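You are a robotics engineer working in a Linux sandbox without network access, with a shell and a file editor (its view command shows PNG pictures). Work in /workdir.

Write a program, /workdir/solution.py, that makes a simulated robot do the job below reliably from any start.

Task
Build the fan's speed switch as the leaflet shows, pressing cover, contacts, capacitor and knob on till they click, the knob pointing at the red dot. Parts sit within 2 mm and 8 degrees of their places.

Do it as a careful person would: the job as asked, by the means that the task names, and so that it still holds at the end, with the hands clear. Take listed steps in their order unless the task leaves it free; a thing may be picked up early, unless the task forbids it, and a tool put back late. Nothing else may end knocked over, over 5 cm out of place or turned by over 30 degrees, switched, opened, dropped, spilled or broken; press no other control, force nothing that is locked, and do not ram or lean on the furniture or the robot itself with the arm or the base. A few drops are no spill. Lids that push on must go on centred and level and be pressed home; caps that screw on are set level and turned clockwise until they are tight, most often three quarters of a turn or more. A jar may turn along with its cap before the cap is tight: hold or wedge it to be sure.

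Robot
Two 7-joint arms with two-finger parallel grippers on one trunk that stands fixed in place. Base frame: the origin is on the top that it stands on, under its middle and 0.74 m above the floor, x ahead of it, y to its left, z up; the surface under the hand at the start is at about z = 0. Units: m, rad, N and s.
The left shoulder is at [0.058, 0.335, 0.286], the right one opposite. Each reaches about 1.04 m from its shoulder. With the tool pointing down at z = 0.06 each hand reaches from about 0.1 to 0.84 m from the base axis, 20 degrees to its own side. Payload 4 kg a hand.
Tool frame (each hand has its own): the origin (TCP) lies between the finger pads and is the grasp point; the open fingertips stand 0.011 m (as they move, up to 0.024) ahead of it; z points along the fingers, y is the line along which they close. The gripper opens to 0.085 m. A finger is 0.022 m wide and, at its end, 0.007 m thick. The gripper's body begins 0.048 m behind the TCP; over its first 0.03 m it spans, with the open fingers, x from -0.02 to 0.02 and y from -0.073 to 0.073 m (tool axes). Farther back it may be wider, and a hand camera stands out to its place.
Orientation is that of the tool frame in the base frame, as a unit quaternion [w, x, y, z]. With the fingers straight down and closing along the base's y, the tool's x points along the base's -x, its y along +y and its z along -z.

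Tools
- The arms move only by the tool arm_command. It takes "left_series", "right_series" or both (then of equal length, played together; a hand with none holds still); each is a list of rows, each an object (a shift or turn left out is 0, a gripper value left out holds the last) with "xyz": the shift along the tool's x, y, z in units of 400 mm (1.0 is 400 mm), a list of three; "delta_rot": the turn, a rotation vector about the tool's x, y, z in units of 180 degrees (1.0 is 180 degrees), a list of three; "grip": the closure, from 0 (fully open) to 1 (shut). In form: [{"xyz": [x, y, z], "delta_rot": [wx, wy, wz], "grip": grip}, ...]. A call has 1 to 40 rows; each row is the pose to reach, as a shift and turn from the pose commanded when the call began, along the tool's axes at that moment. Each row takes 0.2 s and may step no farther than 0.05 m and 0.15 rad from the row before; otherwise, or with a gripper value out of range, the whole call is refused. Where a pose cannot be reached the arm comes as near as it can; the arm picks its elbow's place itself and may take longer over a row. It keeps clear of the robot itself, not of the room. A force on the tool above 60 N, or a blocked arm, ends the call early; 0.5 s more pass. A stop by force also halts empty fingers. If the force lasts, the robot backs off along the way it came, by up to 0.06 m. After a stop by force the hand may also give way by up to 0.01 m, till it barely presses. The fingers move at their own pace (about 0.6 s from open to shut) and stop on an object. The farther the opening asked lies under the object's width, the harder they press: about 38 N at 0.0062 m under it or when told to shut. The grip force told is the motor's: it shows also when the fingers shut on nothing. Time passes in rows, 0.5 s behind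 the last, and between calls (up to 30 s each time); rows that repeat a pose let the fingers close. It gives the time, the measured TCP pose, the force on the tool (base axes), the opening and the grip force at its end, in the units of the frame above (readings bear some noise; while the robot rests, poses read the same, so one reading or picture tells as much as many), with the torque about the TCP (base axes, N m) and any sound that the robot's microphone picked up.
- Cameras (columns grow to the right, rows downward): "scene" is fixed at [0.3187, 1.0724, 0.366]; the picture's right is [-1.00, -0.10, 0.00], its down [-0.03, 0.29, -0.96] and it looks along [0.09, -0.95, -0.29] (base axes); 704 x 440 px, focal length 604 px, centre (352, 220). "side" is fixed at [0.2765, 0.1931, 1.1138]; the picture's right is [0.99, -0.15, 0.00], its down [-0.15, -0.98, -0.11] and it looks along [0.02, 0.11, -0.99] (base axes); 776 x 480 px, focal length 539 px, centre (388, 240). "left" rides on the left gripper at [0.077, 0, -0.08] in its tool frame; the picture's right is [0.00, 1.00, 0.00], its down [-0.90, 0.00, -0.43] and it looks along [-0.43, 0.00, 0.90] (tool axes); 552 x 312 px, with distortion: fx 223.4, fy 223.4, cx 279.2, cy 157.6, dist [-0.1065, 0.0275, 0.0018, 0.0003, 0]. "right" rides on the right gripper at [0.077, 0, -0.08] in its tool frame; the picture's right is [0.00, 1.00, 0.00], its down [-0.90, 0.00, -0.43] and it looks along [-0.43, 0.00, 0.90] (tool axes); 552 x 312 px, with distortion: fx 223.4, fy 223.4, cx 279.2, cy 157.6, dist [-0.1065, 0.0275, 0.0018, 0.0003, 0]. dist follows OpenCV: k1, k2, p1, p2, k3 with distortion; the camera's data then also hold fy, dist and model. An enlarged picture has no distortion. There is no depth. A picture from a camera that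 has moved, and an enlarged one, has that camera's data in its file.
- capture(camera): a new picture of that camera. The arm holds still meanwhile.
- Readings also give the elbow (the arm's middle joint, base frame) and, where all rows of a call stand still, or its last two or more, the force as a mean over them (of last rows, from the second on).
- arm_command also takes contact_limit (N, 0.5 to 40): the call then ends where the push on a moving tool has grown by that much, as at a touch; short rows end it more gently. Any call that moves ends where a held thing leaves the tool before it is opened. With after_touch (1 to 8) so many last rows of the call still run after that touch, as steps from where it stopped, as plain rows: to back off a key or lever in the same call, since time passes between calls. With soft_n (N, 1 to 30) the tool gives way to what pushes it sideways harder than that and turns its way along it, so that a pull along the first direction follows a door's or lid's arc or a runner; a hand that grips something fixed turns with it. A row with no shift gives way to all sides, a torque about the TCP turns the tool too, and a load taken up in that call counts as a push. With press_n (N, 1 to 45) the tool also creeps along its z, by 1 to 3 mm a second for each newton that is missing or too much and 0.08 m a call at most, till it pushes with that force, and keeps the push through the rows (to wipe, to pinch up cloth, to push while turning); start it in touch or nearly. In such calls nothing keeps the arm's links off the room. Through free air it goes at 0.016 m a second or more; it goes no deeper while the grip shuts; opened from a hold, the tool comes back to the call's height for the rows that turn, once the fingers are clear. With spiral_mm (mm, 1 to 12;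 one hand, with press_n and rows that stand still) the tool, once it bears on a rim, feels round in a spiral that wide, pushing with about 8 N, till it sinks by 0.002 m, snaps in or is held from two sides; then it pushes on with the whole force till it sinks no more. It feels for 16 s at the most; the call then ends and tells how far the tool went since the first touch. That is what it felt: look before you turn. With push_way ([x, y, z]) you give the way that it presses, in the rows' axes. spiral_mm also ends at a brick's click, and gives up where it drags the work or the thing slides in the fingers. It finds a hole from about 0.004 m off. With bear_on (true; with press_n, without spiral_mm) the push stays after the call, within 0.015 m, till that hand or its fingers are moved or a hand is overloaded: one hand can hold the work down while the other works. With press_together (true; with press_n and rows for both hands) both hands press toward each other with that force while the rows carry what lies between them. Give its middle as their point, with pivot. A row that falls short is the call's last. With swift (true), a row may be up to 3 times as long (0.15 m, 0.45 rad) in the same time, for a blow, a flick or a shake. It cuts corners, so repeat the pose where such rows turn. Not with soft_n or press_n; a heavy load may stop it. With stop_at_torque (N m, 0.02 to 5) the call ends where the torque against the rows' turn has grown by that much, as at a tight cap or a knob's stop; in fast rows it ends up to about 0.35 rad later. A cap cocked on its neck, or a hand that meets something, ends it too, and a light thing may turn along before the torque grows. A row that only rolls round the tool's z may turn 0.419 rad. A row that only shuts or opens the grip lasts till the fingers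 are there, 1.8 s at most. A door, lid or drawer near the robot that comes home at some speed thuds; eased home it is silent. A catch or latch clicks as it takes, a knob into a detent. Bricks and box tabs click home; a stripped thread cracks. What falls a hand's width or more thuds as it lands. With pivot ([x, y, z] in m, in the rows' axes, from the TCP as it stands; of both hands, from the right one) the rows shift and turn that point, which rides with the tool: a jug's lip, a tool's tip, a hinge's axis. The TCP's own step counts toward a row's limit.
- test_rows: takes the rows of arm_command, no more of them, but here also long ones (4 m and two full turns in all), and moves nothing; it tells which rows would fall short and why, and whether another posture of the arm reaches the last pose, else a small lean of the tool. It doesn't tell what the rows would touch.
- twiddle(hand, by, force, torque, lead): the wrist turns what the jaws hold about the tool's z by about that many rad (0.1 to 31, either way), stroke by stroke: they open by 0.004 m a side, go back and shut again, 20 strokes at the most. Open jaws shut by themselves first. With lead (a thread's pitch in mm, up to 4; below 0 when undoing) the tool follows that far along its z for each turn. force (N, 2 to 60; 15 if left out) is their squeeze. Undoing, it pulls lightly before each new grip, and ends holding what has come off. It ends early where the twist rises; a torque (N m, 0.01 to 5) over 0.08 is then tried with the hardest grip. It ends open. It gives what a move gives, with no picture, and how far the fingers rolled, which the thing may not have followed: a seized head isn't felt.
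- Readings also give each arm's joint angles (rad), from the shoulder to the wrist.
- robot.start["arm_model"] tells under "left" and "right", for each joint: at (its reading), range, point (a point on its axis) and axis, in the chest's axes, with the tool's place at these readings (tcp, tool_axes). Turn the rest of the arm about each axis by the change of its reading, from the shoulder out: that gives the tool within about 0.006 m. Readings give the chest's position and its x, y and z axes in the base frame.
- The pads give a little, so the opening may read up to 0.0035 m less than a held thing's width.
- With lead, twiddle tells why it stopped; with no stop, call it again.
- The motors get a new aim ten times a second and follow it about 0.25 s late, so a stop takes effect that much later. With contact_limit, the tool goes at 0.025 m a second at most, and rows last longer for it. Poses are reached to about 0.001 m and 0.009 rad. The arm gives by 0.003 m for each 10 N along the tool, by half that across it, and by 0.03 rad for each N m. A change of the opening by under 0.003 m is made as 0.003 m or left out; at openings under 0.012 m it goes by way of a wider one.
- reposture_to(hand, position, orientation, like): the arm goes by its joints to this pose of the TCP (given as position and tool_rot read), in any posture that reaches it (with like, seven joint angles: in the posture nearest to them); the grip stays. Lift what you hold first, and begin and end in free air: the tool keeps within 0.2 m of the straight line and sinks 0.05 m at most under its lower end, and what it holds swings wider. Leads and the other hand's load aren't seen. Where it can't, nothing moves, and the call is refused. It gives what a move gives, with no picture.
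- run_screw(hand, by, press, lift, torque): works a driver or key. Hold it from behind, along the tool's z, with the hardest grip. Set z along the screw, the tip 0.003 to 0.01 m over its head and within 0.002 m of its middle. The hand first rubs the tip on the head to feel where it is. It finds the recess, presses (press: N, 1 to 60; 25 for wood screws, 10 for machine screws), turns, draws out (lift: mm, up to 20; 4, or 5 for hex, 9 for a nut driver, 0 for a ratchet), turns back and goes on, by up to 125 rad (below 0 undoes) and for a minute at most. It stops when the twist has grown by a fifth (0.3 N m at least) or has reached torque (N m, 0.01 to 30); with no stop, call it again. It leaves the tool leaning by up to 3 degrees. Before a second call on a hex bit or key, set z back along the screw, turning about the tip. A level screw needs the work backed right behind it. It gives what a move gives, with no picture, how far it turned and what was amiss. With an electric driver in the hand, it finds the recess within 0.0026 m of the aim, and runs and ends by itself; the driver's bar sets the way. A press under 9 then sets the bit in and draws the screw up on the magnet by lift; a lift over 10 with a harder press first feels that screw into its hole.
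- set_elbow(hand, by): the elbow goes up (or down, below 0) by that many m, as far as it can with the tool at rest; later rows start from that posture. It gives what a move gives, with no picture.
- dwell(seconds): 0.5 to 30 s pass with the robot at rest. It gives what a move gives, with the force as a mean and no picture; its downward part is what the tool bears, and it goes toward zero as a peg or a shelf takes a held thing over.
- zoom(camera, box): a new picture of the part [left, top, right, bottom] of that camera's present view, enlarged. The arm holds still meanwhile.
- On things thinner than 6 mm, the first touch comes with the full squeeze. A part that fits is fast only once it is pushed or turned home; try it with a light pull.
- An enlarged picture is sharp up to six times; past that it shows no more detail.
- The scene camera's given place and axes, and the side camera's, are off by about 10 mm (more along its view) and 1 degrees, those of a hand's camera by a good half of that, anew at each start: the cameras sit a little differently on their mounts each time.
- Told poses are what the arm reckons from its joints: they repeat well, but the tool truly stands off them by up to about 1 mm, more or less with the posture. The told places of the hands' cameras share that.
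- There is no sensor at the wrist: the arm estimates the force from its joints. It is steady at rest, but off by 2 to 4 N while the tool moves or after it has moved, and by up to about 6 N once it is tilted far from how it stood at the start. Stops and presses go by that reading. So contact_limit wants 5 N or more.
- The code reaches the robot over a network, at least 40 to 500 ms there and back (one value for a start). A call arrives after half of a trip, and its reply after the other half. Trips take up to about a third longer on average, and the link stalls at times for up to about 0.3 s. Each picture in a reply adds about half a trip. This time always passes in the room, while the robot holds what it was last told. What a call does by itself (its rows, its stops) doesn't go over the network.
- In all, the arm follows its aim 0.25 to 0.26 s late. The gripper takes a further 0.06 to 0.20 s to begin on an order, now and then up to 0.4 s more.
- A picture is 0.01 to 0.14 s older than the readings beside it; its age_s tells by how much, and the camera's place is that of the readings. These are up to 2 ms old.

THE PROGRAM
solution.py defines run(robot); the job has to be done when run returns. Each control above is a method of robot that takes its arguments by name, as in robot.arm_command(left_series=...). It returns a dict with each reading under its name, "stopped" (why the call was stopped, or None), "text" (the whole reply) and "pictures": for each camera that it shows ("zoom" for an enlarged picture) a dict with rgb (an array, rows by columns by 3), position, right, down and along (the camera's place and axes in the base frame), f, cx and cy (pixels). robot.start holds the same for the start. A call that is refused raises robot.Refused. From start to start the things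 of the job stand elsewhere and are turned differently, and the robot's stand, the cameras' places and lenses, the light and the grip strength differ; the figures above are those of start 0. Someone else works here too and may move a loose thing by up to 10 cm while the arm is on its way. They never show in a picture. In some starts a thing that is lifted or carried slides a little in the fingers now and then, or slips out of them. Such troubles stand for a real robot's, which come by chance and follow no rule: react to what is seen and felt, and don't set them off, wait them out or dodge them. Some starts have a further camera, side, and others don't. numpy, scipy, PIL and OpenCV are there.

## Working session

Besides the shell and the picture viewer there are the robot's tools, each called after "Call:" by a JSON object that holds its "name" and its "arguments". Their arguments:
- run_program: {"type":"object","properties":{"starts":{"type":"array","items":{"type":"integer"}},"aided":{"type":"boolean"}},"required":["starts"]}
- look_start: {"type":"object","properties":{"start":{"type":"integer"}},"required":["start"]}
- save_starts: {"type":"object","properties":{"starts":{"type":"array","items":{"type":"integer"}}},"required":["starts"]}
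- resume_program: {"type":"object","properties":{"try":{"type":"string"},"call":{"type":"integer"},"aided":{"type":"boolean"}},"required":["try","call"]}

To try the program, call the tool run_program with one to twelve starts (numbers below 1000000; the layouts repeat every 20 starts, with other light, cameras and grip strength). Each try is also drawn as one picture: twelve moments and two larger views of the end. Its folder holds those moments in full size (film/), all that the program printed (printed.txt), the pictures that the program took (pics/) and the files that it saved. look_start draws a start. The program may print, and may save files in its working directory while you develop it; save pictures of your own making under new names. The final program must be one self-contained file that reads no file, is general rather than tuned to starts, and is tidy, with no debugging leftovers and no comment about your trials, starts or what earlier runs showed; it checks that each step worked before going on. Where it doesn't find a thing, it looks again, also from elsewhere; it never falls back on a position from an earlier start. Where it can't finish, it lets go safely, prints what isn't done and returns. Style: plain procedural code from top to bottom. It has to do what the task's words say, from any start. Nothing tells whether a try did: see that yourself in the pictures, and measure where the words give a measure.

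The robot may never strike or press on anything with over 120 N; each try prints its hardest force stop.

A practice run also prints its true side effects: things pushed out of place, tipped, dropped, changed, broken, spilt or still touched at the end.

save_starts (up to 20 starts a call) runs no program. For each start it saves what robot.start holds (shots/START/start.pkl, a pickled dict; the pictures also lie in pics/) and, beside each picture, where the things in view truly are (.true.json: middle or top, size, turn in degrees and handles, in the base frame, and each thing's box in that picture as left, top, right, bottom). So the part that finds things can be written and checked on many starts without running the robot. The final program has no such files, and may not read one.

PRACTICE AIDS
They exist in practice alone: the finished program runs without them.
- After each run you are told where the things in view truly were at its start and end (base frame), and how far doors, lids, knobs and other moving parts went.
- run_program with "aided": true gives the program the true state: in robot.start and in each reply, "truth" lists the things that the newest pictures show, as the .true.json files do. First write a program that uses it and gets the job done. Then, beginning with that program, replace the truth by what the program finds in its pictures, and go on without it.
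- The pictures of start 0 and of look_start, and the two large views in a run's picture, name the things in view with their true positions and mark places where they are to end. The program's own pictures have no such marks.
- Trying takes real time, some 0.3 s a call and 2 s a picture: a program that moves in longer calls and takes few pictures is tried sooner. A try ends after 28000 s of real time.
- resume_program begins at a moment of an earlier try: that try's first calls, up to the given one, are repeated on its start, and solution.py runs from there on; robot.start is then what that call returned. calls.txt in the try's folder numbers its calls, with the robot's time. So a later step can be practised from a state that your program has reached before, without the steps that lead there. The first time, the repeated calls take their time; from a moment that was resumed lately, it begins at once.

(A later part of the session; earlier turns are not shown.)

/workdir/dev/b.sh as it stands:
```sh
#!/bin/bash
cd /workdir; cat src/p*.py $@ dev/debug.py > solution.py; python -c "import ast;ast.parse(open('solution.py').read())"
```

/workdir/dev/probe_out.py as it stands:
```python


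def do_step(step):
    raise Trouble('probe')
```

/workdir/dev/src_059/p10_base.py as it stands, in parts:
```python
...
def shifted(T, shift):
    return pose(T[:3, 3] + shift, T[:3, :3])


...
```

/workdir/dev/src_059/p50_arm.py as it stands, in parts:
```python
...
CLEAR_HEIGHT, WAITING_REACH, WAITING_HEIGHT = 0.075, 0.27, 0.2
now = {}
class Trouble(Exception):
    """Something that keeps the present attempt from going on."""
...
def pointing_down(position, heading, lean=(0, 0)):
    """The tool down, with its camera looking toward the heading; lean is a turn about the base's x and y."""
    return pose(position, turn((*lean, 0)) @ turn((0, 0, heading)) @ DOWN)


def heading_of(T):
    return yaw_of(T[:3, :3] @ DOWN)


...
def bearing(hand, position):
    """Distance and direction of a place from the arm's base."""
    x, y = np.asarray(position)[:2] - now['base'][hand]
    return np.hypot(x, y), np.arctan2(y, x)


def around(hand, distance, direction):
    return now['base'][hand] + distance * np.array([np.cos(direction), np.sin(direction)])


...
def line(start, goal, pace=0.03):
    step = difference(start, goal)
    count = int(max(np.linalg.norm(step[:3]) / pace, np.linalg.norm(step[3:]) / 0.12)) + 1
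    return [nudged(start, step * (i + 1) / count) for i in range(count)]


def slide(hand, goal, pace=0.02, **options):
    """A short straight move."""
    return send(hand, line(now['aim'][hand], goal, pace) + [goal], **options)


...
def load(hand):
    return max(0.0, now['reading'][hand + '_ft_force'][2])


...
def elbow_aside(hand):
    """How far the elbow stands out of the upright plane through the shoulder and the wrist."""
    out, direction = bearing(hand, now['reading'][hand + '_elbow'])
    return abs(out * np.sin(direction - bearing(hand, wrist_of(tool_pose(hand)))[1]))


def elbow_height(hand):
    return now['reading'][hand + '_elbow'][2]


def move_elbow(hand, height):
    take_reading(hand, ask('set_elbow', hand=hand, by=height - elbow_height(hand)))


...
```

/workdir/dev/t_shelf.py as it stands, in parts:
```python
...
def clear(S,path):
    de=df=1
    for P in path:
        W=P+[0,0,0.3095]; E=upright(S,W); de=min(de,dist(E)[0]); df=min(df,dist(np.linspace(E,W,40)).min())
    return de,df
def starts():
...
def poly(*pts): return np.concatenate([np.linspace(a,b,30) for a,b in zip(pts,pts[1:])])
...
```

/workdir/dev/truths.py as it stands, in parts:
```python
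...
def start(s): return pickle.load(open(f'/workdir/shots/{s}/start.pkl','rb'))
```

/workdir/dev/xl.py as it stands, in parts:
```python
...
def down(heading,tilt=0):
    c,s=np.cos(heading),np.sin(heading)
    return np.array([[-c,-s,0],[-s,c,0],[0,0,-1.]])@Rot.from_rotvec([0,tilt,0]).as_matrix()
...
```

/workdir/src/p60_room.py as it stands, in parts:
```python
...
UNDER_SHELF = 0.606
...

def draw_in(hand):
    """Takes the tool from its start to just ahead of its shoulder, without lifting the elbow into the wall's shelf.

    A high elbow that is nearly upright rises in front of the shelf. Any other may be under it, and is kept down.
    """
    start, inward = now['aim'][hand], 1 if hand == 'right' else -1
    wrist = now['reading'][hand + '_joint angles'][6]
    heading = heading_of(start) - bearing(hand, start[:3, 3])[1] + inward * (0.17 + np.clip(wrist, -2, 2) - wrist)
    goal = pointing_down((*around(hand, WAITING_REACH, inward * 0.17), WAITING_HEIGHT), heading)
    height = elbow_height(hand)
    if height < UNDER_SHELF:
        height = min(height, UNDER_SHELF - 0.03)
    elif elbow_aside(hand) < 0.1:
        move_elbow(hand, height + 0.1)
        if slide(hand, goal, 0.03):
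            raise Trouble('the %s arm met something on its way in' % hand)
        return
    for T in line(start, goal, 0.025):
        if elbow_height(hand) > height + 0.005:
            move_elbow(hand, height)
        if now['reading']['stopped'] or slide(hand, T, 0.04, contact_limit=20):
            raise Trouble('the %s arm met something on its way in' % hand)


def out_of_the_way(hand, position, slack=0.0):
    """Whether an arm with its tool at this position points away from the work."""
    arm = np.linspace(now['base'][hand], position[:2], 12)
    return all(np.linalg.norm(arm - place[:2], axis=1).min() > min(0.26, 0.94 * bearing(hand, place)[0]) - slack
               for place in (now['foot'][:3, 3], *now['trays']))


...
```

```bash
cd /workdir; python - <<'EOF'
import sys; sys.path.insert(0,'dev')
from t_shelf import *
rows=[]
for n,h,S,e,P,G,aside in starts():
    if aside>=0.1 or e[2]<0.606 or e[2]>0.652: continue
    u=(S-P)*[1,1,0]; u/=np.linalg.norm(u); dz=P[2]-0.2
    print(n,h[0],np.round(P,2),'%.3f %.3f |'%clear(S,[P]),' | '.join('%.3f %.3f'%clear(S,poly(P,P+u*dz*k-[0,0,dz],G)) for k in (1,0.8,0.6)))
EOF
grep -h set_elbow runs/064_start{677,697,2101,2004,2137,2177}/trace.txt | grep "0.09999\|0.1000\|0.1 " | head -12; for n in 677 2137 2101; do python -c "
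import pickle;s=pickle.load(open('shots/$n/start.pkl','rb'));print($n,s['left_elbow'],s['right_elbow'])"; grep -m4 "draw_in\|set_elbow" runs/064_start$n/trace.txt | cut -c1-200; done
```

```text
19 r [0.45 0.09 0.25] 0.099 0.066 | 0.099 0.066 | 0.099 0.066 | 0.099 0.066
601 l [0.46 0.02 0.22] 0.100 0.055 | 0.100 0.055 | 0.100 0.055 | 0.100 0.055
637 l [0.46 0.03 0.25] 0.105 0.048 | 0.105 0.048 | 0.105 0.048 | 0.105 0.048
677 l [0.46 0.02 0.22] 0.099 0.056 | 0.099 0.056 | 0.099 0.056 | 0.099 0.056
697 l [0.46 0.02 0.22] 0.099 0.056 | 0.099 0.056 | 0.099 0.056 | 0.099 0.056
2004 l [0.54 0.02 0.29] 0.066 0.048 | 0.066 0.044 | 0.066 0.045 | 0.066 0.047
2021 l [0.46 0.02 0.22] 0.099 0.056 | 0.099 0.056 | 0.099 0.056 | 0.099 0.056
2037 l [0.54 0.03 0.3 ] 0.065 0.044 | 0.065 0.040 | 0.065 0.041 | 0.065 0.043
2039 r [0.37 0.07 0.22] 0.137 0.084 | 0.137 0.084 | 0.137 0.084 | 0.137 0.084
2077 l [0.46 0.02 0.22] 0.100 0.056 | 0.100 0.056 | 0.100 0.056 | 0.100 0.056
2084 l [0.46 0.05 0.22] 0.105 0.053 | 0.105 0.053 | 0.105 0.053 | 0.105 0.053
2101 l [0.54 0.02 0.3 ] 0.066 0.044 | 0.066 0.039 | 0.066 0.041 | 0.066 0.043
2137 l [0.54 0.05 0.3 ] 0.065 0.038 | 0.065 0.035 | 0.065 0.037 | 0.065 0.037
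2177 l [0.46 0.01 0.22] 0.098 0.057 | 0.098 0.057 | 0.098 0.057 | 0.098 0.057
2179 r [0.37 0.07 0.22] 0.138 0.085 | 0.138 0.085 | 0.138 0.085 | 0.138 0.085
2181 l [0.46 0.05 0.22] 0.105 0.053 | 0.105 0.053 | 0.105 0.053 | 0.105 0.053
2184 l [0.54 0.04 0.29] 0.065 0.043 | 0.065 0.039 | 0.065 0.041 | 0.065 0.042
2194 l [0.47 0.62 0.22] 0.094 0.053 | 0.094 0.053 | 0.094 0.053 | 0.094 0.053
2221 l [0.46 0.03 0.22] 0.101 0.055 | 0.101 0.055 | 0.101 0.055 | 0.101 0.055
2241 l [0.54 0.01 0.3 ] 0.067 0.049 | 0.067 0.042 | 0.067 0.044 | 0.067 0.047
   set_elbow 0.09999999999999998 [0.595, 0.539, -0.11, 1.405, 0.059, 1.201, 2.431] [0.2419, 0.2137, 0.6471] None 1.4
   set_elbow -0.009099999999999997 [1.944, -0.838, 1.297, 1.84, 0.799, 1.585, 2.353] [0.182, -0.614, 0.5719] None 9.6
   set_elbow -0.006099999999999994 [1.955, -0.806, 1.292, 1.963, 0.771, 1.487, 2.217] [0.1809, -0.6038, 0.5821] None 13.9
   set_elbow 0.09999999999999998 [0.483, 0.557, -0.293, 1.403, 0.164, 1.208, 2.347] [0.2579, 0.2329, 0.644] None 1.1
   set_elbow -0.009099999999999997 [1.166, 0.532, 1.639, 1.957, -0.557, 1.272, -2.253] [0.1569, -0.1341, 0.645] None 10.6
   set_elbow -0.006099999999999994 [1.234, 0.541, 1.693, 2.023, -0.571, 1.248, -2.133] [0.1451, -0.124, 0.6431] None 13.8
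   set_elbow 0.09999999999999998 [0.541, 0.246, -0.459, 2.251, 0.182, 0.675, -0.949] [0.1491, -0.284, 0.6949] None 44.0
   set_elbow 0.09999999999999998 [0.41, 0.269, -0.606, 2.25, 0.236, 0.679, 0.496] [0.162, -0.293, 0.692] None 50.5
   set_elbow 0.09999999999999998 [0.59, 0.243, -0.389, 2.251, 0.14, 0.672, 2.049] [0.145, -0.28, 0.695] None 57.5
   set_elbow 0.09999999999999998 [0.693, 0.66, 0.295, 0.951, -0.18, 1.552, 2.688] [0.2628, 0.1691, 0.6168] None 0.9
   set_elbow 0.09999999999999998 [-1.328, 0.087, -0.265, 1.632, 0.021, 1.426, -2.079] [0.063, -0.3651, 0.705] None 5.0
   set_elbow 0.09999999999999998 [0.503, 0.29, -0.559, 2.213, 0.237, 0.693, -1.005] [0.1651, -0.279, 0.6903] None 24.5
677 [0.2659, 0.2399, 0.6419] [0.1701, -0.6019, 0.5881]
   set_elbow 0.09999999999999998 [0.595, 0.539, -0.11, 1.405, 0.059, 1.201, 2.431] [0.2419, 0.2137, 0.6471] None 1.4
    send l draw_in 11   to [326.1 284.3 200. ] err [ 0.1  0.1 -0.2] F [-1.4, 0.0, 0.0] op 0.0851 el [0.086 0.329 0.706] 0.00 q7 2.189  t 4.2
   set_elbow -0.0121 [1.932, -0.824, 1.351, 1.707, 0.801, 1.637, 2.531] [0.1769, -0.6109, 0.576] None 5.2
    send r draw_in 2  {'contact_limit': 20} to [ 419.9 -411.9  281.8] err [ 0.1 -0.5 -0.1] F [0.5, -2.6, -0.4] op 0.0851 el [ 0.174 -0.608  0.58 ] 0.25 q7 2.464  t 6.9
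2137 [0.254, 0.1759, 0.6262] [0.2101, -0.583, 0.587]
   set_elbow 0.09999999999999998 [0.693, 0.625, 0.342, 1.03, -0.199, 1.515, 2.744] [0.254, 0.1759, 0.6262] None 1.1
    send l draw_in 13   to [326.1 284.3 200. ] err [-1.   0.1 -0.2] F [0.2, 0.0, 0.4] op 0.0851 el [0.082 0.319 0.706] 0.01 q7 1.923  t 4.6
   set_elbow -0.01100000000000001 [2.082, -0.826, 1.346, 1.85, 0.799, 1.541, 2.272] [0.2177, -0.591, 0.5759] None 5.9
    send r draw_in 2  {'contact_limit': 20} to [ 402.7 -337.2  251.7] err [-0.2  0.1  0.1] F [1.7, -0.4, -0.1] op 0.0851 el [ 0.214 -0.588  0.581] 0.26 q7 2.21  t 7.7
2101 [0.2628, 0.1691, 0.6168] [0.063, -0.3651, 0.705]
   set_elbow 0.09999999999999998 [0.693, 0.66, 0.295, 0.951, -0.18, 1.552, 2.688] [0.2628, 0.1691, 0.6168] None 0.9
    send l draw_in 13   to [326.1 284.3 200. ] err [-0.5 -0.  -0.1] F [1.2, 0.0, 0.2] op 0.0852 el [0.082 0.32  0.706] 0.01 q7 1.944  t 4.1
   set_elbow 0.09999999999999998 [-1.328, 0.087, -0.265, 1.632, 0.021, 1.426, -2.079] [0.063, -0.3651, 0.705] None 5.0
    send r draw_in 15   to [ 326.1 -284.3  200. ] err [ 0.2  0.3 -0.5] F [0.9, 1.8, 1.4] op 0.0852 el [ 0.094 -0.368  0.704] 0.04 q7 -2.133  t 8.7
```

```bash
cd /workdir; python - <<'EOF'
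p='src/p60_room.py'; s=open(p).read()
a=s.index('def draw_in(hand):'); b=s.index('def out_of_the_way(')
new='''def slide_upright(hand, goal):
    """Raises the elbow, and draws the tool in: steeply down at first, which tips the forearm away from the shelf."""
    move_elbow(hand, elbow_height(hand) + 0.1)
    start = now['aim'][hand]
    reach, direction = bearing(hand, start[:3, 3])
    drop = max(0.0, min(start[2, 3] - goal[2, 3], reach - WAITING_REACH))
    lower = shifted(start, -drop * np.array([0.75 * np.cos(direction), 0.75 * np.sin(direction), 1]))
    return now['reading']['stopped'] or slide(hand, lower) or slide(hand, goal, 0.03)


def slide_low(hand, goal, height):
    """Draws the tool in by short steps, with the elbow kept down at that height."""
    for T in line(now['aim'][hand], goal, 0.025):
        if elbow_height(hand) > height + 0.005:
            move_elbow(hand, height)
        if now['reading']['stopped'] or slide(hand, T, 0.04, contact_limit=20):
            return now['reading']['stopped']
    return None


def draw_in(hand):
    """Takes the tool from its start to just ahead of its shoulder, without lifting the arm into the wall's shelf.

    A high elbow that is nearly upright rises in front of the shelf. Any other may be under it, and is kept down.
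    """
    start, inward = now['aim'][hand], 1 if hand == 'right' else -1
    wrist = now['reading'][hand + '_joint angles'][6]
    heading = heading_of(start) - bearing(hand, start[:3, 3])[1] + inward * (0.17 + np.clip(wrist, -2, 2) - wrist)
    goal = pointing_down((*around(hand, WAITING_REACH, inward * 0.17), WAITING_HEIGHT), heading)
    if elbow_height(hand) < UNDER_SHELF:
        stopped = slide_low(hand, goal, min(elbow_height(hand), UNDER_SHELF - 0.03))
    elif elbow_aside(hand) > 0.1:
        stopped = slide_low(hand, goal, elbow_height(hand))
    else:
        stopped = slide_upright(hand, goal)
    if stopped:
        raise Trouble('the %s arm met something on its way in' % hand)


'''
s=s[:a]+new+s[b:]
open(p,'w').write(s)
EOF
bash dev/b.sh dev/probe_out.py; grep -n "def shifted" -A3 src/p10_base.py
```

```text
62:def shifted(T, shift):
63-    return pose(T[:3, 3] + shift, T[:3, :3])
64-
65-
```

Call:
{"name": "run_program", "arguments": {"starts": [2241,2137,2037,2184,2174,2124,2224,2057,19,4], "aided": true}}

```text
start 2241: the program ran to its end; ended at 55 s after 39 calls; force stops 0; side effects: none; picture: runs/065_start2241/film.png
truly, at the start (base frame, m): weighted fan foot middle [0.232, -0.088, 0.025], turned -101.0 degrees; key spring middle [0.155, 0.219, 0.011], turned -88.0 degrees; red switch key middle [0.219, 0.133, 0.017], turned -88.0 degrees; key spring middle [0.156, 0.175, 0.011], turned -88.0 degrees; white switch key middle [0.217, 0.221, 0.017], turned -88.0 degrees; key spring middle [0.157, 0.131, 0.011], turned -88.0 degrees; yellow switch key middle [0.221, 0.089, 0.017], turned -88.0 degrees; key spring middle [0.159, 0.087, 0.011], turned -88.0 degrees; blue switch key middle [0.218, 0.177, 0.017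], turned -88.0 degrees; latch bar middle [0.291, 0.158, 0.012], turned -88.0 degrees; contact block middle [0.168, -0.269, 0.016], turned -90.0 degrees; contact block middle [0.168, -0.325, 0.016], turned -90.0 degrees; contact block middle [0.168, -0.381, 0.016], turned -90.0 degrees; switch cover middle [0.3, -0.325, 0.014], turned -90.0 degrees; capacitor middle [0.224, -0.281, 0.019], turned -90.0 degrees; timer knob middle [0.224, -0.369, 0.013], turned -90.0 degrees
truly, at the end (base frame, m): weighted fan foot middle [0.232, -0.088, 0.025], turned -101.0 degrees; key spring middle [0.155, 0.219, 0.011], turned -88.0 degrees; red switch key middle [0.219, 0.133, 0.017], turned -88.0 degrees; key spring middle [0.156, 0.175, 0.011], turned -88.0 degrees; white switch key middle [0.217, 0.221, 0.017], turned -88.0 degrees; key spring middle [0.157, 0.131, 0.011], turned -88.0 degrees; yellow switch key middle [0.221, 0.089, 0.017], turned -88.0 degrees; key spring middle [0.159, 0.087, 0.011], turned -88.0 degrees; blue switch key middle [0.218, 0.177, 0.017], turned -88.0 degrees; latch bar middle [0.291, 0.158, 0.012], turned -88.0 degrees; contact block middle [0.168, -0.269, 0.016], turned -90.0 degrees; contact block middle [0.168, -0.325, 0.016], turned -90.0 degrees; contact block middle [0.168, -0.381, 0.016], turned -90.0 degrees; switch cover middle [0.3, -0.325, 0.014], turned -90.0 degrees; capacitor middle [0.224, -0.281, 0.019], turned -90.0 degrees; timer knob middle [0.224, -0.369, 0.013], turned -90.0 degrees
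Stopped: probe. Not done: latch bar, spring, spring, spring, spring, red key, white key, yellow key, blue key, cover, contact, contact, contact, capacitor, knob.

start 2137: the program ran to its end; ended at 64 s after 40 calls; force stops 0; side effects: none; picture: runs/065_start2137/film.png
truly, at the start (base frame, m): weighted fan foot middle [0.232, -0.101, 0.025], turned -87.0 degrees; key spring middle [0.156, 0.215, 0.011], turned -88.0 degrees; red switch key middle [0.221, 0.129, 0.017], turned -88.0 degrees; key spring middle [0.157, 0.171, 0.011], turned -88.0 degrees; white switch key middle [0.218, 0.217, 0.017], turned -88.0 degrees; key spring middle [0.159, 0.127, 0.011], turned -88.0 degrees; yellow switch key middle [0.222, 0.085, 0.017], turned -88.0 degrees; key spring middle [0.161, 0.083, 0.011], turned -88.0 degrees; blue switch key middle [0.219, 0.173, 0.017], turned -88.0 degrees; latch bar middle [0.292, 0.154, 0.012], turned -88.0 degrees; contact block middle [0.168, -0.269, 0.016], turned -90.0 degrees; contact block middle [0.168, -0.325, 0.016], turned -90.0 degrees; contact block middle [0.168, -0.381, 0.016], turned -90.0 degrees; switch cover middle [0.3, -0.325, 0.014], turned -90.0 degrees; capacitor middle [0.224, -0.281, 0.019], turned -90.0 degrees; timer knob middle [0.224, -0.369, 0.013], turned -90.0 degrees
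truly, at the end (base frame, m): weighted fan foot middle [0.232, -0.101, 0.025], turned -87.0 degrees; key spring middle [0.156, 0.215, 0.011], turned -88.0 degrees; red switch key middle [0.221, 0.129, 0.017], turned -88.0 degrees; key spring middle [0.157, 0.171, 0.011], turned -88.0 degrees; white switch key middle [0.218, 0.217, 0.017], turned -88.0 degrees; key spring middle [0.159, 0.127, 0.011], turned -88.0 degrees; yellow switch key middle [0.222, 0.085, 0.017], turned -88.0 degrees; key spring middle [0.161, 0.083, 0.011], turned -88.0 degrees; blue switch key middle [0.219, 0.173, 0.017], turned -88.0 degrees; latch bar middle [0.292, 0.154, 0.012], turned -88.0 degrees; contact block middle [0.168, -0.269, 0.016], turned -90.0 degrees; contact block middle [0.168, -0.325, 0.016], turned -90.0 degrees; contact block middle [0.168, -0.381, 0.016], turned -90.0 degrees; switch cover middle [0.3, -0.325, 0.014], turned -90.0 degrees; capacitor middle [0.224, -0.281, 0.019], turned -90.0 degrees; timer knob middle [0.224, -0.369, 0.013], turned -90.0 degrees
Stopped: probe. Not done: latch bar, spring, spring, spring, spring, red key, white key, yellow key, blue key, cover, contact, contact, contact, capacitor, knob.

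start 2037: the program ran to its end; ended at 51 s after 33 calls; force stops 0; side effects: none; picture: runs/065_start2037/film.png
truly, at the start (base frame, m): weighted fan foot middle [0.232, -0.101, 0.025], turned -87.0 degrees; key spring middle [0.156, 0.215, 0.011], turned -88.0 degrees; red switch key middle [0.221, 0.129, 0.017], turned -88.0 degrees; key spring middle [0.157, 0.171, 0.011], turned -88.0 degrees; white switch key middle [0.218, 0.217, 0.017], turned -88.0 degrees; key spring middle [0.159, 0.127, 0.011], turned -88.0 degrees; yellow switch key middle [0.222, 0.085, 0.017], turned -88.0 degrees; key spring middle [0.161, 0.083, 0.011], turned -88.0 degrees; blue switch key middle [0.219, 0.173, 0.017], turned -88.0 degrees; latch bar middle [0.292, 0.154, 0.012], turned -88.0 degrees; contact block middle [0.168, -0.269, 0.016], turned -90.0 degrees; contact block middle [0.168, -0.325, 0.016], turned -90.0 degrees; contact block middle [0.168, -0.381, 0.016], turned -90.0 degrees; switch cover middle [0.3, -0.325, 0.014], turned -90.0 degrees; capacitor middle [0.224, -0.281, 0.019], turned -90.0 degrees; timer knob middle [0.224, -0.369, 0.013], turned -90.0 degrees
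truly, at the end (base frame, m): weighted fan foot middle [0.232, -0.101, 0.025], turned -87.0 degrees; key spring middle [0.156, 0.215, 0.011], turned -88.0 degrees; red switch key middle [0.221, 0.129, 0.017], turned -88.0 degrees; key spring middle [0.157, 0.171, 0.011], turned -88.0 degrees; white switch key middle [0.218, 0.217, 0.017], turned -88.0 degrees; key spring middle [0.159, 0.127, 0.011], turned -88.0 degrees; yellow switch key middle [0.222, 0.085, 0.017], turned -88.0 degrees; key spring middle [0.161, 0.083, 0.011], turned -88.0 degrees; blue switch key middle [0.219, 0.173, 0.017], turned -88.0 degrees; latch bar middle [0.292, 0.154, 0.012], turned -88.0 degrees; contact block middle [0.168, -0.269, 0.016], turned -90.0 degrees; contact block middle [0.168, -0.325, 0.016], turned -90.0 degrees; contact block middle [0.168, -0.381, 0.016], turned -90.0 degrees; switch cover middle [0.3, -0.325, 0.014], turned -90.0 degrees; capacitor middle [0.224, -0.281, 0.019], turned -90.0 degrees; timer knob middle [0.224, -0.369, 0.013], turned -90.0 degrees
Stopped: probe. Not done: latch bar, spring, spring, spring, spring, red key, white key, yellow key, blue key, cover, contact, contact, contact, capacitor, knob.

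start 2184: the program ran to its end; ended at 54 s after 39 calls; force stops 0; side effects: none; picture: runs/065_start2184/film.png
truly, at the start (base frame, m): weighted fan foot middle [0.214, -0.085, 0.025], turned -84.0 degrees; key spring middle [0.153, 0.223, 0.011], turned -86.0 degrees; red switch key middle [0.221, 0.139, 0.017], turned -86.0 degrees; key spring middle [0.156, 0.179, 0.011], turned -86.0 degrees; white switch key middle [0.215, 0.227, 0.017], turned -86.0 degrees; key spring middle [0.159, 0.135, 0.011], turned -86.0 degrees; yellow switch key middle [0.224, 0.096, 0.017], turned -86.0 degrees; key spring middle [0.162, 0.091, 0.011], turned -86.0 degrees; blue switch key middle [0.218, 0.183, 0.017], turned -86.0 degrees; latch bar middle [0.291, 0.166, 0.012], turned -86.0 degrees; contact block middle [0.173, -0.262, 0.016], turned -91.0 degrees; contact block middle [0.172, -0.318, 0.016], turned -91.0 degrees; contact block middle [0.172, -0.374, 0.016], turned -91.0 degrees; switch cover middle [0.304, -0.32, 0.014], turned -91.0 degrees; capacitor middle [0.229, -0.275, 0.019], turned -91.0 degrees; timer knob middle [0.228, -0.363, 0.013], turned -91.0 degrees
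truly, at the end (base frame, m): weighted fan foot middle [0.214, -0.085, 0.025], turned -84.0 degrees; key spring middle [0.153, 0.223, 0.011], turned -86.0 degrees; red switch key middle [0.221, 0.139, 0.017], turned -86.0 degrees; key spring middle [0.156, 0.179, 0.011], turned -86.0 degrees; white switch key middle [0.215, 0.227, 0.017], turned -86.0 degrees; key spring middle [0.159, 0.135, 0.011], turned -86.0 degrees; yellow switch key middle [0.224, 0.096, 0.017], turned -86.0 degrees; key spring middle [0.162, 0.091, 0.011], turned -86.0 degrees; blue switch key middle [0.218, 0.183, 0.017], turned -86.0 degrees; latch bar middle [0.291, 0.166, 0.012], turned -86.0 degrees; contact block middle [0.173, -0.262, 0.016], turned -91.0 degrees; contact block middle [0.172, -0.318, 0.016], turned -91.0 degrees; contact block middle [0.172, -0.374, 0.016], turned -91.0 degrees; switch cover middle [0.304, -0.32, 0.014], turned -91.0 degrees; capacitor middle [0.229, -0.275, 0.019], turned -91.0 degrees; timer knob middle [0.228, -0.363, 0.013], turned -91.0 degrees
Stopped: probe. Not done: latch bar, spring, spring, spring, spring, red key, white key, yellow key, blue key, cover, contact, contact, contact, capacitor, knob.

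start 2174: the program ran to its end; ended at 54 s after 34 calls; force stops 0; side effects: none; picture: runs/065_start2174/film.png
truly, at the start (base frame, m): weighted fan foot middle [0.187, 0.129, 0.025], turned -89.0 degrees; key spring middle [0.192, 0.43, 0.011], turned -92.0 degrees; red switch key middle [0.251, 0.34, 0.017], turned -92.0 degrees; key spring middle [0.19, 0.386, 0.011], turned -92.0 degrees; white switch key middle [0.253, 0.428, 0.017], turned -92.0 degrees; key spring middle [0.189, 0.342, 0.011], turned -92.0 degrees; yellow switch key middle [0.25, 0.296, 0.017], turned -92.0 degrees; key spring middle [0.188, 0.298, 0.011], turned -92.0 degrees; blue switch key middle [0.252, 0.384, 0.017], turned -92.0 degrees; latch bar middle [0.324, 0.36, 0.012], turned -92.0 degrees; contact block middle [0.161, -0.069, 0.016], turned -94.0 degrees; contact block middle [0.157, -0.125, 0.016], turned -94.0 degrees; contact block middle [0.153, -0.181, 0.016], turned -94.0 degrees; switch cover middle [0.289, -0.134, 0.014], turned -94.0 degrees; capacitor middle [0.216, -0.085, 0.019], turned -94.0 degrees; timer knob middle [0.21, -0.173, 0.013], turned -94.0 degrees
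truly, at the end (base frame, m): weighted fan foot middle [0.187, 0.129, 0.025], turned -89.0 degrees; key spring middle [0.192, 0.43, 0.011], turned -92.0 degrees; red switch key middle [0.251, 0.34, 0.017], turned -92.0 degrees; key spring middle [0.19, 0.386, 0.011], turned -92.0 degrees; white switch key middle [0.253, 0.428, 0.017], turned -92.0 degrees; key spring middle [0.189, 0.342, 0.011], turned -92.0 degrees; yellow switch key middle [0.25, 0.296, 0.017], turned -92.0 degrees; key spring middle [0.188, 0.298, 0.011], turned -92.0 degrees; blue switch key middle [0.252, 0.384, 0.017], turned -92.0 degrees; latch bar middle [0.324, 0.36, 0.012], turned -92.0 degrees; contact block middle [0.161, -0.069, 0.016], turned -94.0 degrees; contact block middle [0.157, -0.125, 0.016], turned -94.0 degrees; contact block middle [0.153, -0.181, 0.016], turned -94.0 degrees; switch cover middle [0.289, -0.134, 0.014], turned -94.0 degrees; capacitor middle [0.216, -0.085, 0.019], turned -94.0 degrees; timer knob middle [0.21, -0.173, 0.013], turned -94.0 degrees
Stopped: probe. Not done: latch bar, spring, spring, spring, spring, red key, white key, yellow key, blue key, cover, contact, contact, contact, capacitor, knob.

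start 2124: the program ran to its end; ended at 84 s after 56 calls; force stops 0; side effects: none; picture: runs/065_start2124/film.png
truly, at the start (base frame, m): weighted fan foot middle [0.214, -0.085, 0.025], turned -84.0 degrees; key spring middle [0.153, 0.223, 0.011], turned -86.0 degrees; red switch key middle [0.221, 0.139, 0.017], turned -86.0 degrees; key spring middle [0.156, 0.179, 0.011], turned -86.0 degrees; white switch key middle [0.215, 0.227, 0.017], turned -86.0 degrees; key spring middle [0.159, 0.135, 0.011], turned -86.0 degrees; yellow switch key middle [0.224, 0.096, 0.017], turned -86.0 degrees; key spring middle [0.162, 0.091, 0.011], turned -86.0 degrees; blue switch key middle [0.218, 0.183, 0.017], turned -86.0 degrees; latch bar middle [0.291, 0.166, 0.012], turned -86.0 degrees; contact block middle [0.173, -0.262, 0.016], turned -91.0 degrees; contact block middle [0.172, -0.318, 0.016], turned -91.0 degrees; contact block middle [0.172, -0.374, 0.016], turned -91.0 degrees; switch cover middle [0.304, -0.32, 0.014], turned -91.0 degrees; capacitor middle [0.229, -0.275, 0.019], turned -91.0 degrees; timer knob middle [0.228, -0.363, 0.013], turned -91.0 degrees
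truly, at the end (base frame, m): weighted fan foot middle [0.214, -0.085, 0.025], turned -84.0 degrees; key spring middle [0.153, 0.223, 0.011], turned -86.0 degrees; red switch key middle [0.221, 0.139, 0.017], turned -86.0 degrees; key spring middle [0.156, 0.179, 0.011], turned -86.0 degrees; white switch key middle [0.215, 0.227, 0.017], turned -86.0 degrees; key spring middle [0.159, 0.135, 0.011], turned -86.0 degrees; yellow switch key middle [0.224, 0.096, 0.017], turned -86.0 degrees; key spring middle [0.162, 0.091, 0.011], turned -86.0 degrees; blue switch key middle [0.218, 0.183, 0.017], turned -86.0 degrees; latch bar middle [0.291, 0.166, 0.012], turned -86.0 degrees; contact block middle [0.173, -0.262, 0.016], turned -91.0 degrees; contact block middle [0.172, -0.318, 0.016], turned -91.0 degrees; contact block middle [0.172, -0.374, 0.016], turned -91.0 degrees; switch cover middle [0.304, -0.32, 0.014], turned -91.0 degrees; capacitor middle [0.229, -0.275, 0.019], turned -91.0 degrees; timer knob middle [0.228, -0.363, 0.013], turned -91.0 degrees
Stopped: probe. Not done: latch bar, spring, spring, spring, spring, red key, white key, yellow key, blue key, cover, contact, contact, contact, capacitor, knob.

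start 2224: the program ran to its end; ended at 73 s after 51 calls; force stops 0; side effects: none; picture: runs/065_start2224/film.png
truly, at the start (base frame, m): weighted fan foot middle [0.214, -0.085, 0.025], turned -84.0 degrees; key spring middle [0.153, 0.223, 0.011], turned -86.0 degrees; red switch key middle [0.221, 0.139, 0.017], turned -86.0 degrees; key spring middle [0.156, 0.179, 0.011], turned -86.0 degrees; white switch key middle [0.215, 0.227, 0.017], turned -86.0 degrees; key spring middle [0.159, 0.135, 0.011], turned -86.0 degrees; yellow switch key middle [0.224, 0.096, 0.017], turned -86.0 degrees; key spring middle [0.162, 0.091, 0.011], turned -86.0 degrees; blue switch key middle [0.218, 0.183, 0.017], turned -86.0 degrees; latch bar middle [0.291, 0.166, 0.012], turned -86.0 degrees; contact block middle [0.173, -0.262, 0.016], turned -91.0 degrees; contact block middle [0.172, -0.318, 0.016], turned -91.0 degrees; contact block middle [0.172, -0.374, 0.016], turned -91.0 degrees; switch cover middle [0.304, -0.32, 0.014], turned -91.0 degrees; capacitor middle [0.229, -0.275, 0.019], turned -91.0 degrees; timer knob middle [0.228, -0.363, 0.013], turned -91.0 degrees
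truly, at the end (base frame, m): weighted fan foot middle [0.214, -0.085, 0.025], turned -84.0 degrees; key spring middle [0.153, 0.223, 0.011], turned -86.0 degrees; red switch key middle [0.221, 0.139, 0.017], turned -86.0 degrees; key spring middle [0.156, 0.179, 0.011], turned -86.0 degrees; white switch key middle [0.215, 0.227, 0.017], turned -86.0 degrees; key spring middle [0.159, 0.135, 0.011], turned -86.0 degrees; yellow switch key middle [0.224, 0.096, 0.017], turned -86.0 degrees; key spring middle [0.162, 0.091, 0.011], turned -86.0 degrees; blue switch key middle [0.218, 0.183, 0.017], turned -86.0 degrees; latch bar middle [0.291, 0.166, 0.012], turned -86.0 degrees; contact block middle [0.173, -0.262, 0.016], turned -91.0 degrees; contact block middle [0.172, -0.318, 0.016], turned -91.0 degrees; contact block middle [0.172, -0.374, 0.016], turned -91.0 degrees; switch cover middle [0.304, -0.32, 0.014], turned -91.0 degrees; capacitor middle [0.229, -0.275, 0.019], turned -91.0 degrees; timer knob middle [0.228, -0.363, 0.013], turned -91.0 degrees
Stopped: probe. Not done: latch bar, spring, spring, spring, spring, red key, white key, yellow key, blue key, cover, contact, contact, contact, capacitor, knob.

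start 2057: the program ran to its end; ended at 86 s after 49 calls; force stops 0; side effects: none; picture: runs/065_start2057/film.png
truly, at the start (base frame, m): weighted fan foot middle [0.232, -0.101, 0.025], turned -87.0 degrees; key spring middle [0.156, 0.215, 0.011], turned -88.0 degrees; red switch key middle [0.221, 0.129, 0.017], turned -88.0 degrees; key spring middle [0.157, 0.171, 0.011], turned -88.0 degrees; white switch key middle [0.218, 0.217, 0.017], turned -88.0 degrees; key spring middle [0.159, 0.127, 0.011], turned -88.0 degrees; yellow switch key middle [0.222, 0.085, 0.017], turned -88.0 degrees; key spring middle [0.161, 0.083, 0.011], turned -88.0 degrees; blue switch key middle [0.219, 0.173, 0.017], turned -88.0 degrees; latch bar middle [0.292, 0.154, 0.012], turned -88.0 degrees; contact block middle [0.168, -0.269, 0.016], turned -90.0 degrees; contact block middle [0.168, -0.325, 0.016], turned -90.0 degrees; contact block middle [0.168, -0.381, 0.016], turned -90.0 degrees; switch cover middle [0.3, -0.325, 0.014], turned -90.0 degrees; capacitor middle [0.224, -0.281, 0.019], turned -90.0 degrees; timer knob middle [0.224, -0.369, 0.013], turned -90.0 degrees
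truly, at the end (base frame, m): weighted fan foot middle [0.232, -0.101, 0.025], turned -87.0 degrees; key spring middle [0.156, 0.215, 0.011], turned -88.0 degrees; red switch key middle [0.221, 0.129, 0.017], turned -88.0 degrees; key spring middle [0.157, 0.171, 0.011], turned -88.0 degrees; white switch key middle [0.218, 0.217, 0.017], turned -88.0 degrees; key spring middle [0.159, 0.127, 0.011], turned -88.0 degrees; yellow switch key middle [0.222, 0.085, 0.017], turned -88.0 degrees; key spring middle [0.161, 0.083, 0.011], turned -88.0 degrees; blue switch key middle [0.219, 0.173, 0.017], turned -88.0 degrees; latch bar middle [0.292, 0.154, 0.012], turned -88.0 degrees; contact block middle [0.168, -0.269, 0.016], turned -90.0 degrees; contact block middle [0.168, -0.325, 0.016], turned -90.0 degrees; contact block middle [0.168, -0.381, 0.016], turned -90.0 degrees; switch cover middle [0.3, -0.325, 0.014], turned -90.0 degrees; capacitor middle [0.224, -0.281, 0.019], turned -90.0 degrees; timer knob middle [0.224, -0.369, 0.013], turned -90.0 degrees
Stopped: probe. Not done: latch bar, spring, spring, spring, spring, red key, white key, yellow key, blue key, cover, contact, contact, contact, capacitor, knob.

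start 19: the program ran to its end; ended at 66 s after 48 calls; force stops 0; side effects: none; picture: runs/065_start19/film.png
truly, at the start (base frame, m): weighted fan foot middle [0.188, 0.124, 0.025], turned -99.0 degrees; key spring middle [0.185, 0.429, 0.011], turned -90.0 degrees; red switch key middle [0.247, 0.341, 0.017], turned -90.0 degrees; key spring middle [0.185, 0.385, 0.011], turned -90.0 degrees; white switch key middle [0.247, 0.429, 0.017], turned -90.0 degrees; key spring middle [0.185, 0.341, 0.011], turned -90.0 degrees; yellow switch key middle [0.247, 0.297, 0.017], turned -90.0 degrees; key spring middle [0.185, 0.297, 0.011], turned -90.0 degrees; blue switch key middle [0.247, 0.385, 0.017], turned -90.0 degrees; latch bar middle [0.319, 0.363, 0.012], turned -90.0 degrees; contact block middle [0.167, -0.068, 0.016], turned -88.0 degrees; contact block middle [0.169, -0.124, 0.016], turned -88.0 degrees; contact block middle [0.171, -0.18, 0.016], turned -88.0 degrees; switch cover middle [0.301, -0.119, 0.014], turned -88.0 degrees; capacitor middle [0.223, -0.078, 0.019], turned -88.0 degrees; timer knob middle [0.226, -0.166, 0.013], turned -88.0 degrees
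truly, at the end (base frame, m): weighted fan foot middle [0.188, 0.124, 0.025], turned -99.0 degrees; key spring middle [0.185, 0.429, 0.011], turned -90.0 degrees; red switch key middle [0.247, 0.341, 0.017], turned -90.0 degrees; key spring middle [0.185, 0.385, 0.011], turned -90.0 degrees; white switch key middle [0.247, 0.429, 0.017], turned -90.0 degrees; key spring middle [0.185, 0.341, 0.011], turned -90.0 degrees; yellow switch key middle [0.247, 0.297, 0.017], turned -90.0 degrees; key spring middle [0.185, 0.297, 0.011], turned -90.0 degrees; blue switch key middle [0.247, 0.385, 0.017], turned -90.0 degrees; latch bar middle [0.319, 0.363, 0.012], turned -90.0 degrees; contact block middle [0.167, -0.068, 0.016], turned -88.0 degrees; contact block middle [0.169, -0.124, 0.016], turned -88.0 degrees; contact block middle [0.171, -0.18, 0.016], turned -88.0 degrees; switch cover middle [0.301, -0.119, 0.014], turned -88.0 degrees; capacitor middle [0.223, -0.078, 0.019], turned -88.0 degrees; timer knob middle [0.226, -0.166, 0.013], turned -88.0 degrees
Stopped: probe. Not done: latch bar, spring, spring, spring, spring, red key, white key, yellow key, blue key, cover, contact, contact, contact, capacitor, knob.

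start 4: the program ran to its end; ended at 70 s after 50 calls; force stops 0; side effects: none; picture: runs/065_start4/film.png
truly, at the start (base frame, m): weighted fan foot middle [0.214, -0.085, 0.025], turned -84.0 degrees; key spring middle [0.153, 0.223, 0.011], turned -86.0 degrees; red switch key middle [0.221, 0.139, 0.017], turned -86.0 degrees; key spring middle [0.156, 0.179, 0.011], turned -86.0 degrees; white switch key middle [0.215, 0.227, 0.017], turned -86.0 degrees; key spring middle [0.159, 0.135, 0.011], turned -86.0 degrees; yellow switch key middle [0.224, 0.096, 0.017], turned -86.0 degrees; key spring middle [0.162, 0.091, 0.011], turned -86.0 degrees; blue switch key middle [0.218, 0.183, 0.017], turned -86.0 degrees; latch bar middle [0.291, 0.166, 0.012], turned -86.0 degrees; contact block middle [0.173, -0.262, 0.016], turned -91.0 degrees; contact block middle [0.172, -0.318, 0.016], turned -91.0 degrees; contact block middle [0.172, -0.374, 0.016], turned -91.0 degrees; switch cover middle [0.304, -0.32, 0.014], turned -91.0 degrees; capacitor middle [0.229, -0.275, 0.019], turned -91.0 degrees; timer knob middle [0.228, -0.363, 0.013], turned -91.0 degrees
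truly, at the end (base frame, m): weighted fan foot middle [0.214, -0.085, 0.025], turned -84.0 degrees; key spring middle [0.153, 0.223, 0.011], turned -86.0 degrees; red switch key middle [0.221, 0.139, 0.017], turned -86.0 degrees; key spring middle [0.156, 0.179, 0.011], turned -86.0 degrees; white switch key middle [0.215, 0.227, 0.017], turned -86.0 degrees; key spring middle [0.159, 0.135, 0.011], turned -86.0 degrees; yellow switch key middle [0.224, 0.096, 0.017], turned -86.0 degrees; key spring middle [0.162, 0.091, 0.011], turned -86.0 degrees; blue switch key middle [0.218, 0.183, 0.017], turned -86.0 degrees; latch bar middle [0.291, 0.166, 0.012], turned -86.0 degrees; contact block middle [0.173, -0.262, 0.016], turned -91.0 degrees; contact block middle [0.172, -0.318, 0.016], turned -91.0 degrees; contact block middle [0.172, -0.374, 0.016], turned -91.0 degrees; switch cover middle [0.304, -0.32, 0.014], turned -91.0 degrees; capacitor middle [0.229, -0.275, 0.019], turned -91.0 degrees; timer knob middle [0.228, -0.363, 0.013], turned -91.0 degrees
Stopped: probe. Not done: latch bar, spring, spring, spring, spring, red key, white key, yellow key, blue key, cover, contact, contact, contact, capacitor, knob.
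```

```bash
cd /workdir; for d in runs/065_*; do echo -n "$d:$(grep -c 'leant\|blocked' $d/trace.txt) "; done; echo; grep -h 'leant\|blocked\|TROUBLE' runs/065_*/trace.txt | grep -v probe | cut -c1-300; cat src/p*.py > dev/solution_065.py; rm -rf dev/src_065; cp -r src dev/src_065; awk 'length>120' dev/solution_065.py | wc -l; python -m pyflakes dev/solution_065.py 2>&1 | head; cat dev/res.sh; cat dev/outs.py | head -30; bash dev/b.sh
```

```text
runs/065_start19:0 runs/065_start2037:0 runs/065_start2057:0 runs/065_start2124:0 runs/065_start2137:0 runs/065_start2174:0 runs/065_start2184:0 runs/065_start2224:0 runs/065_start2241:0 runs/065_start4:0 
0
python3.13: No module named pyflakes
#!/bin/bash
# res.sh rundir step : build for resume, print call
cd /workdir; dev/b.sh; sed -i "s/    to_do = list(STEPS)/    to_do = STEPS[len(now['placed']):]/" solution.py; echo "RESUME='/workdir/runs/$1/state$2.pkl'" >> solution.py; grep "===== $2 " runs/$1/trace.txt
import re,sys,glob,numpy as np
for pat in sys.argv[1:]:
    O=[];sp=0;n=0
    for f in sorted(glob.glob('/workdir/runs/'+pat+'*/trace.txt')):
        t=open(f).read(); n+=1; sp+=t.count('spiral_mm')
        O+=[np.array(m.split(),float) for m in re.findall(r'  out \[(.*?)\]',t)]
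    O=np.array(O); print(pat,n,'runs',len(O),'rms xy',np.sqrt((O[:,:2]**2).mean(0)).round(2),'p95',np.percentile(np.hypot(O[:,0],O[:,1]),95).round(2),'spirals',sp)
```

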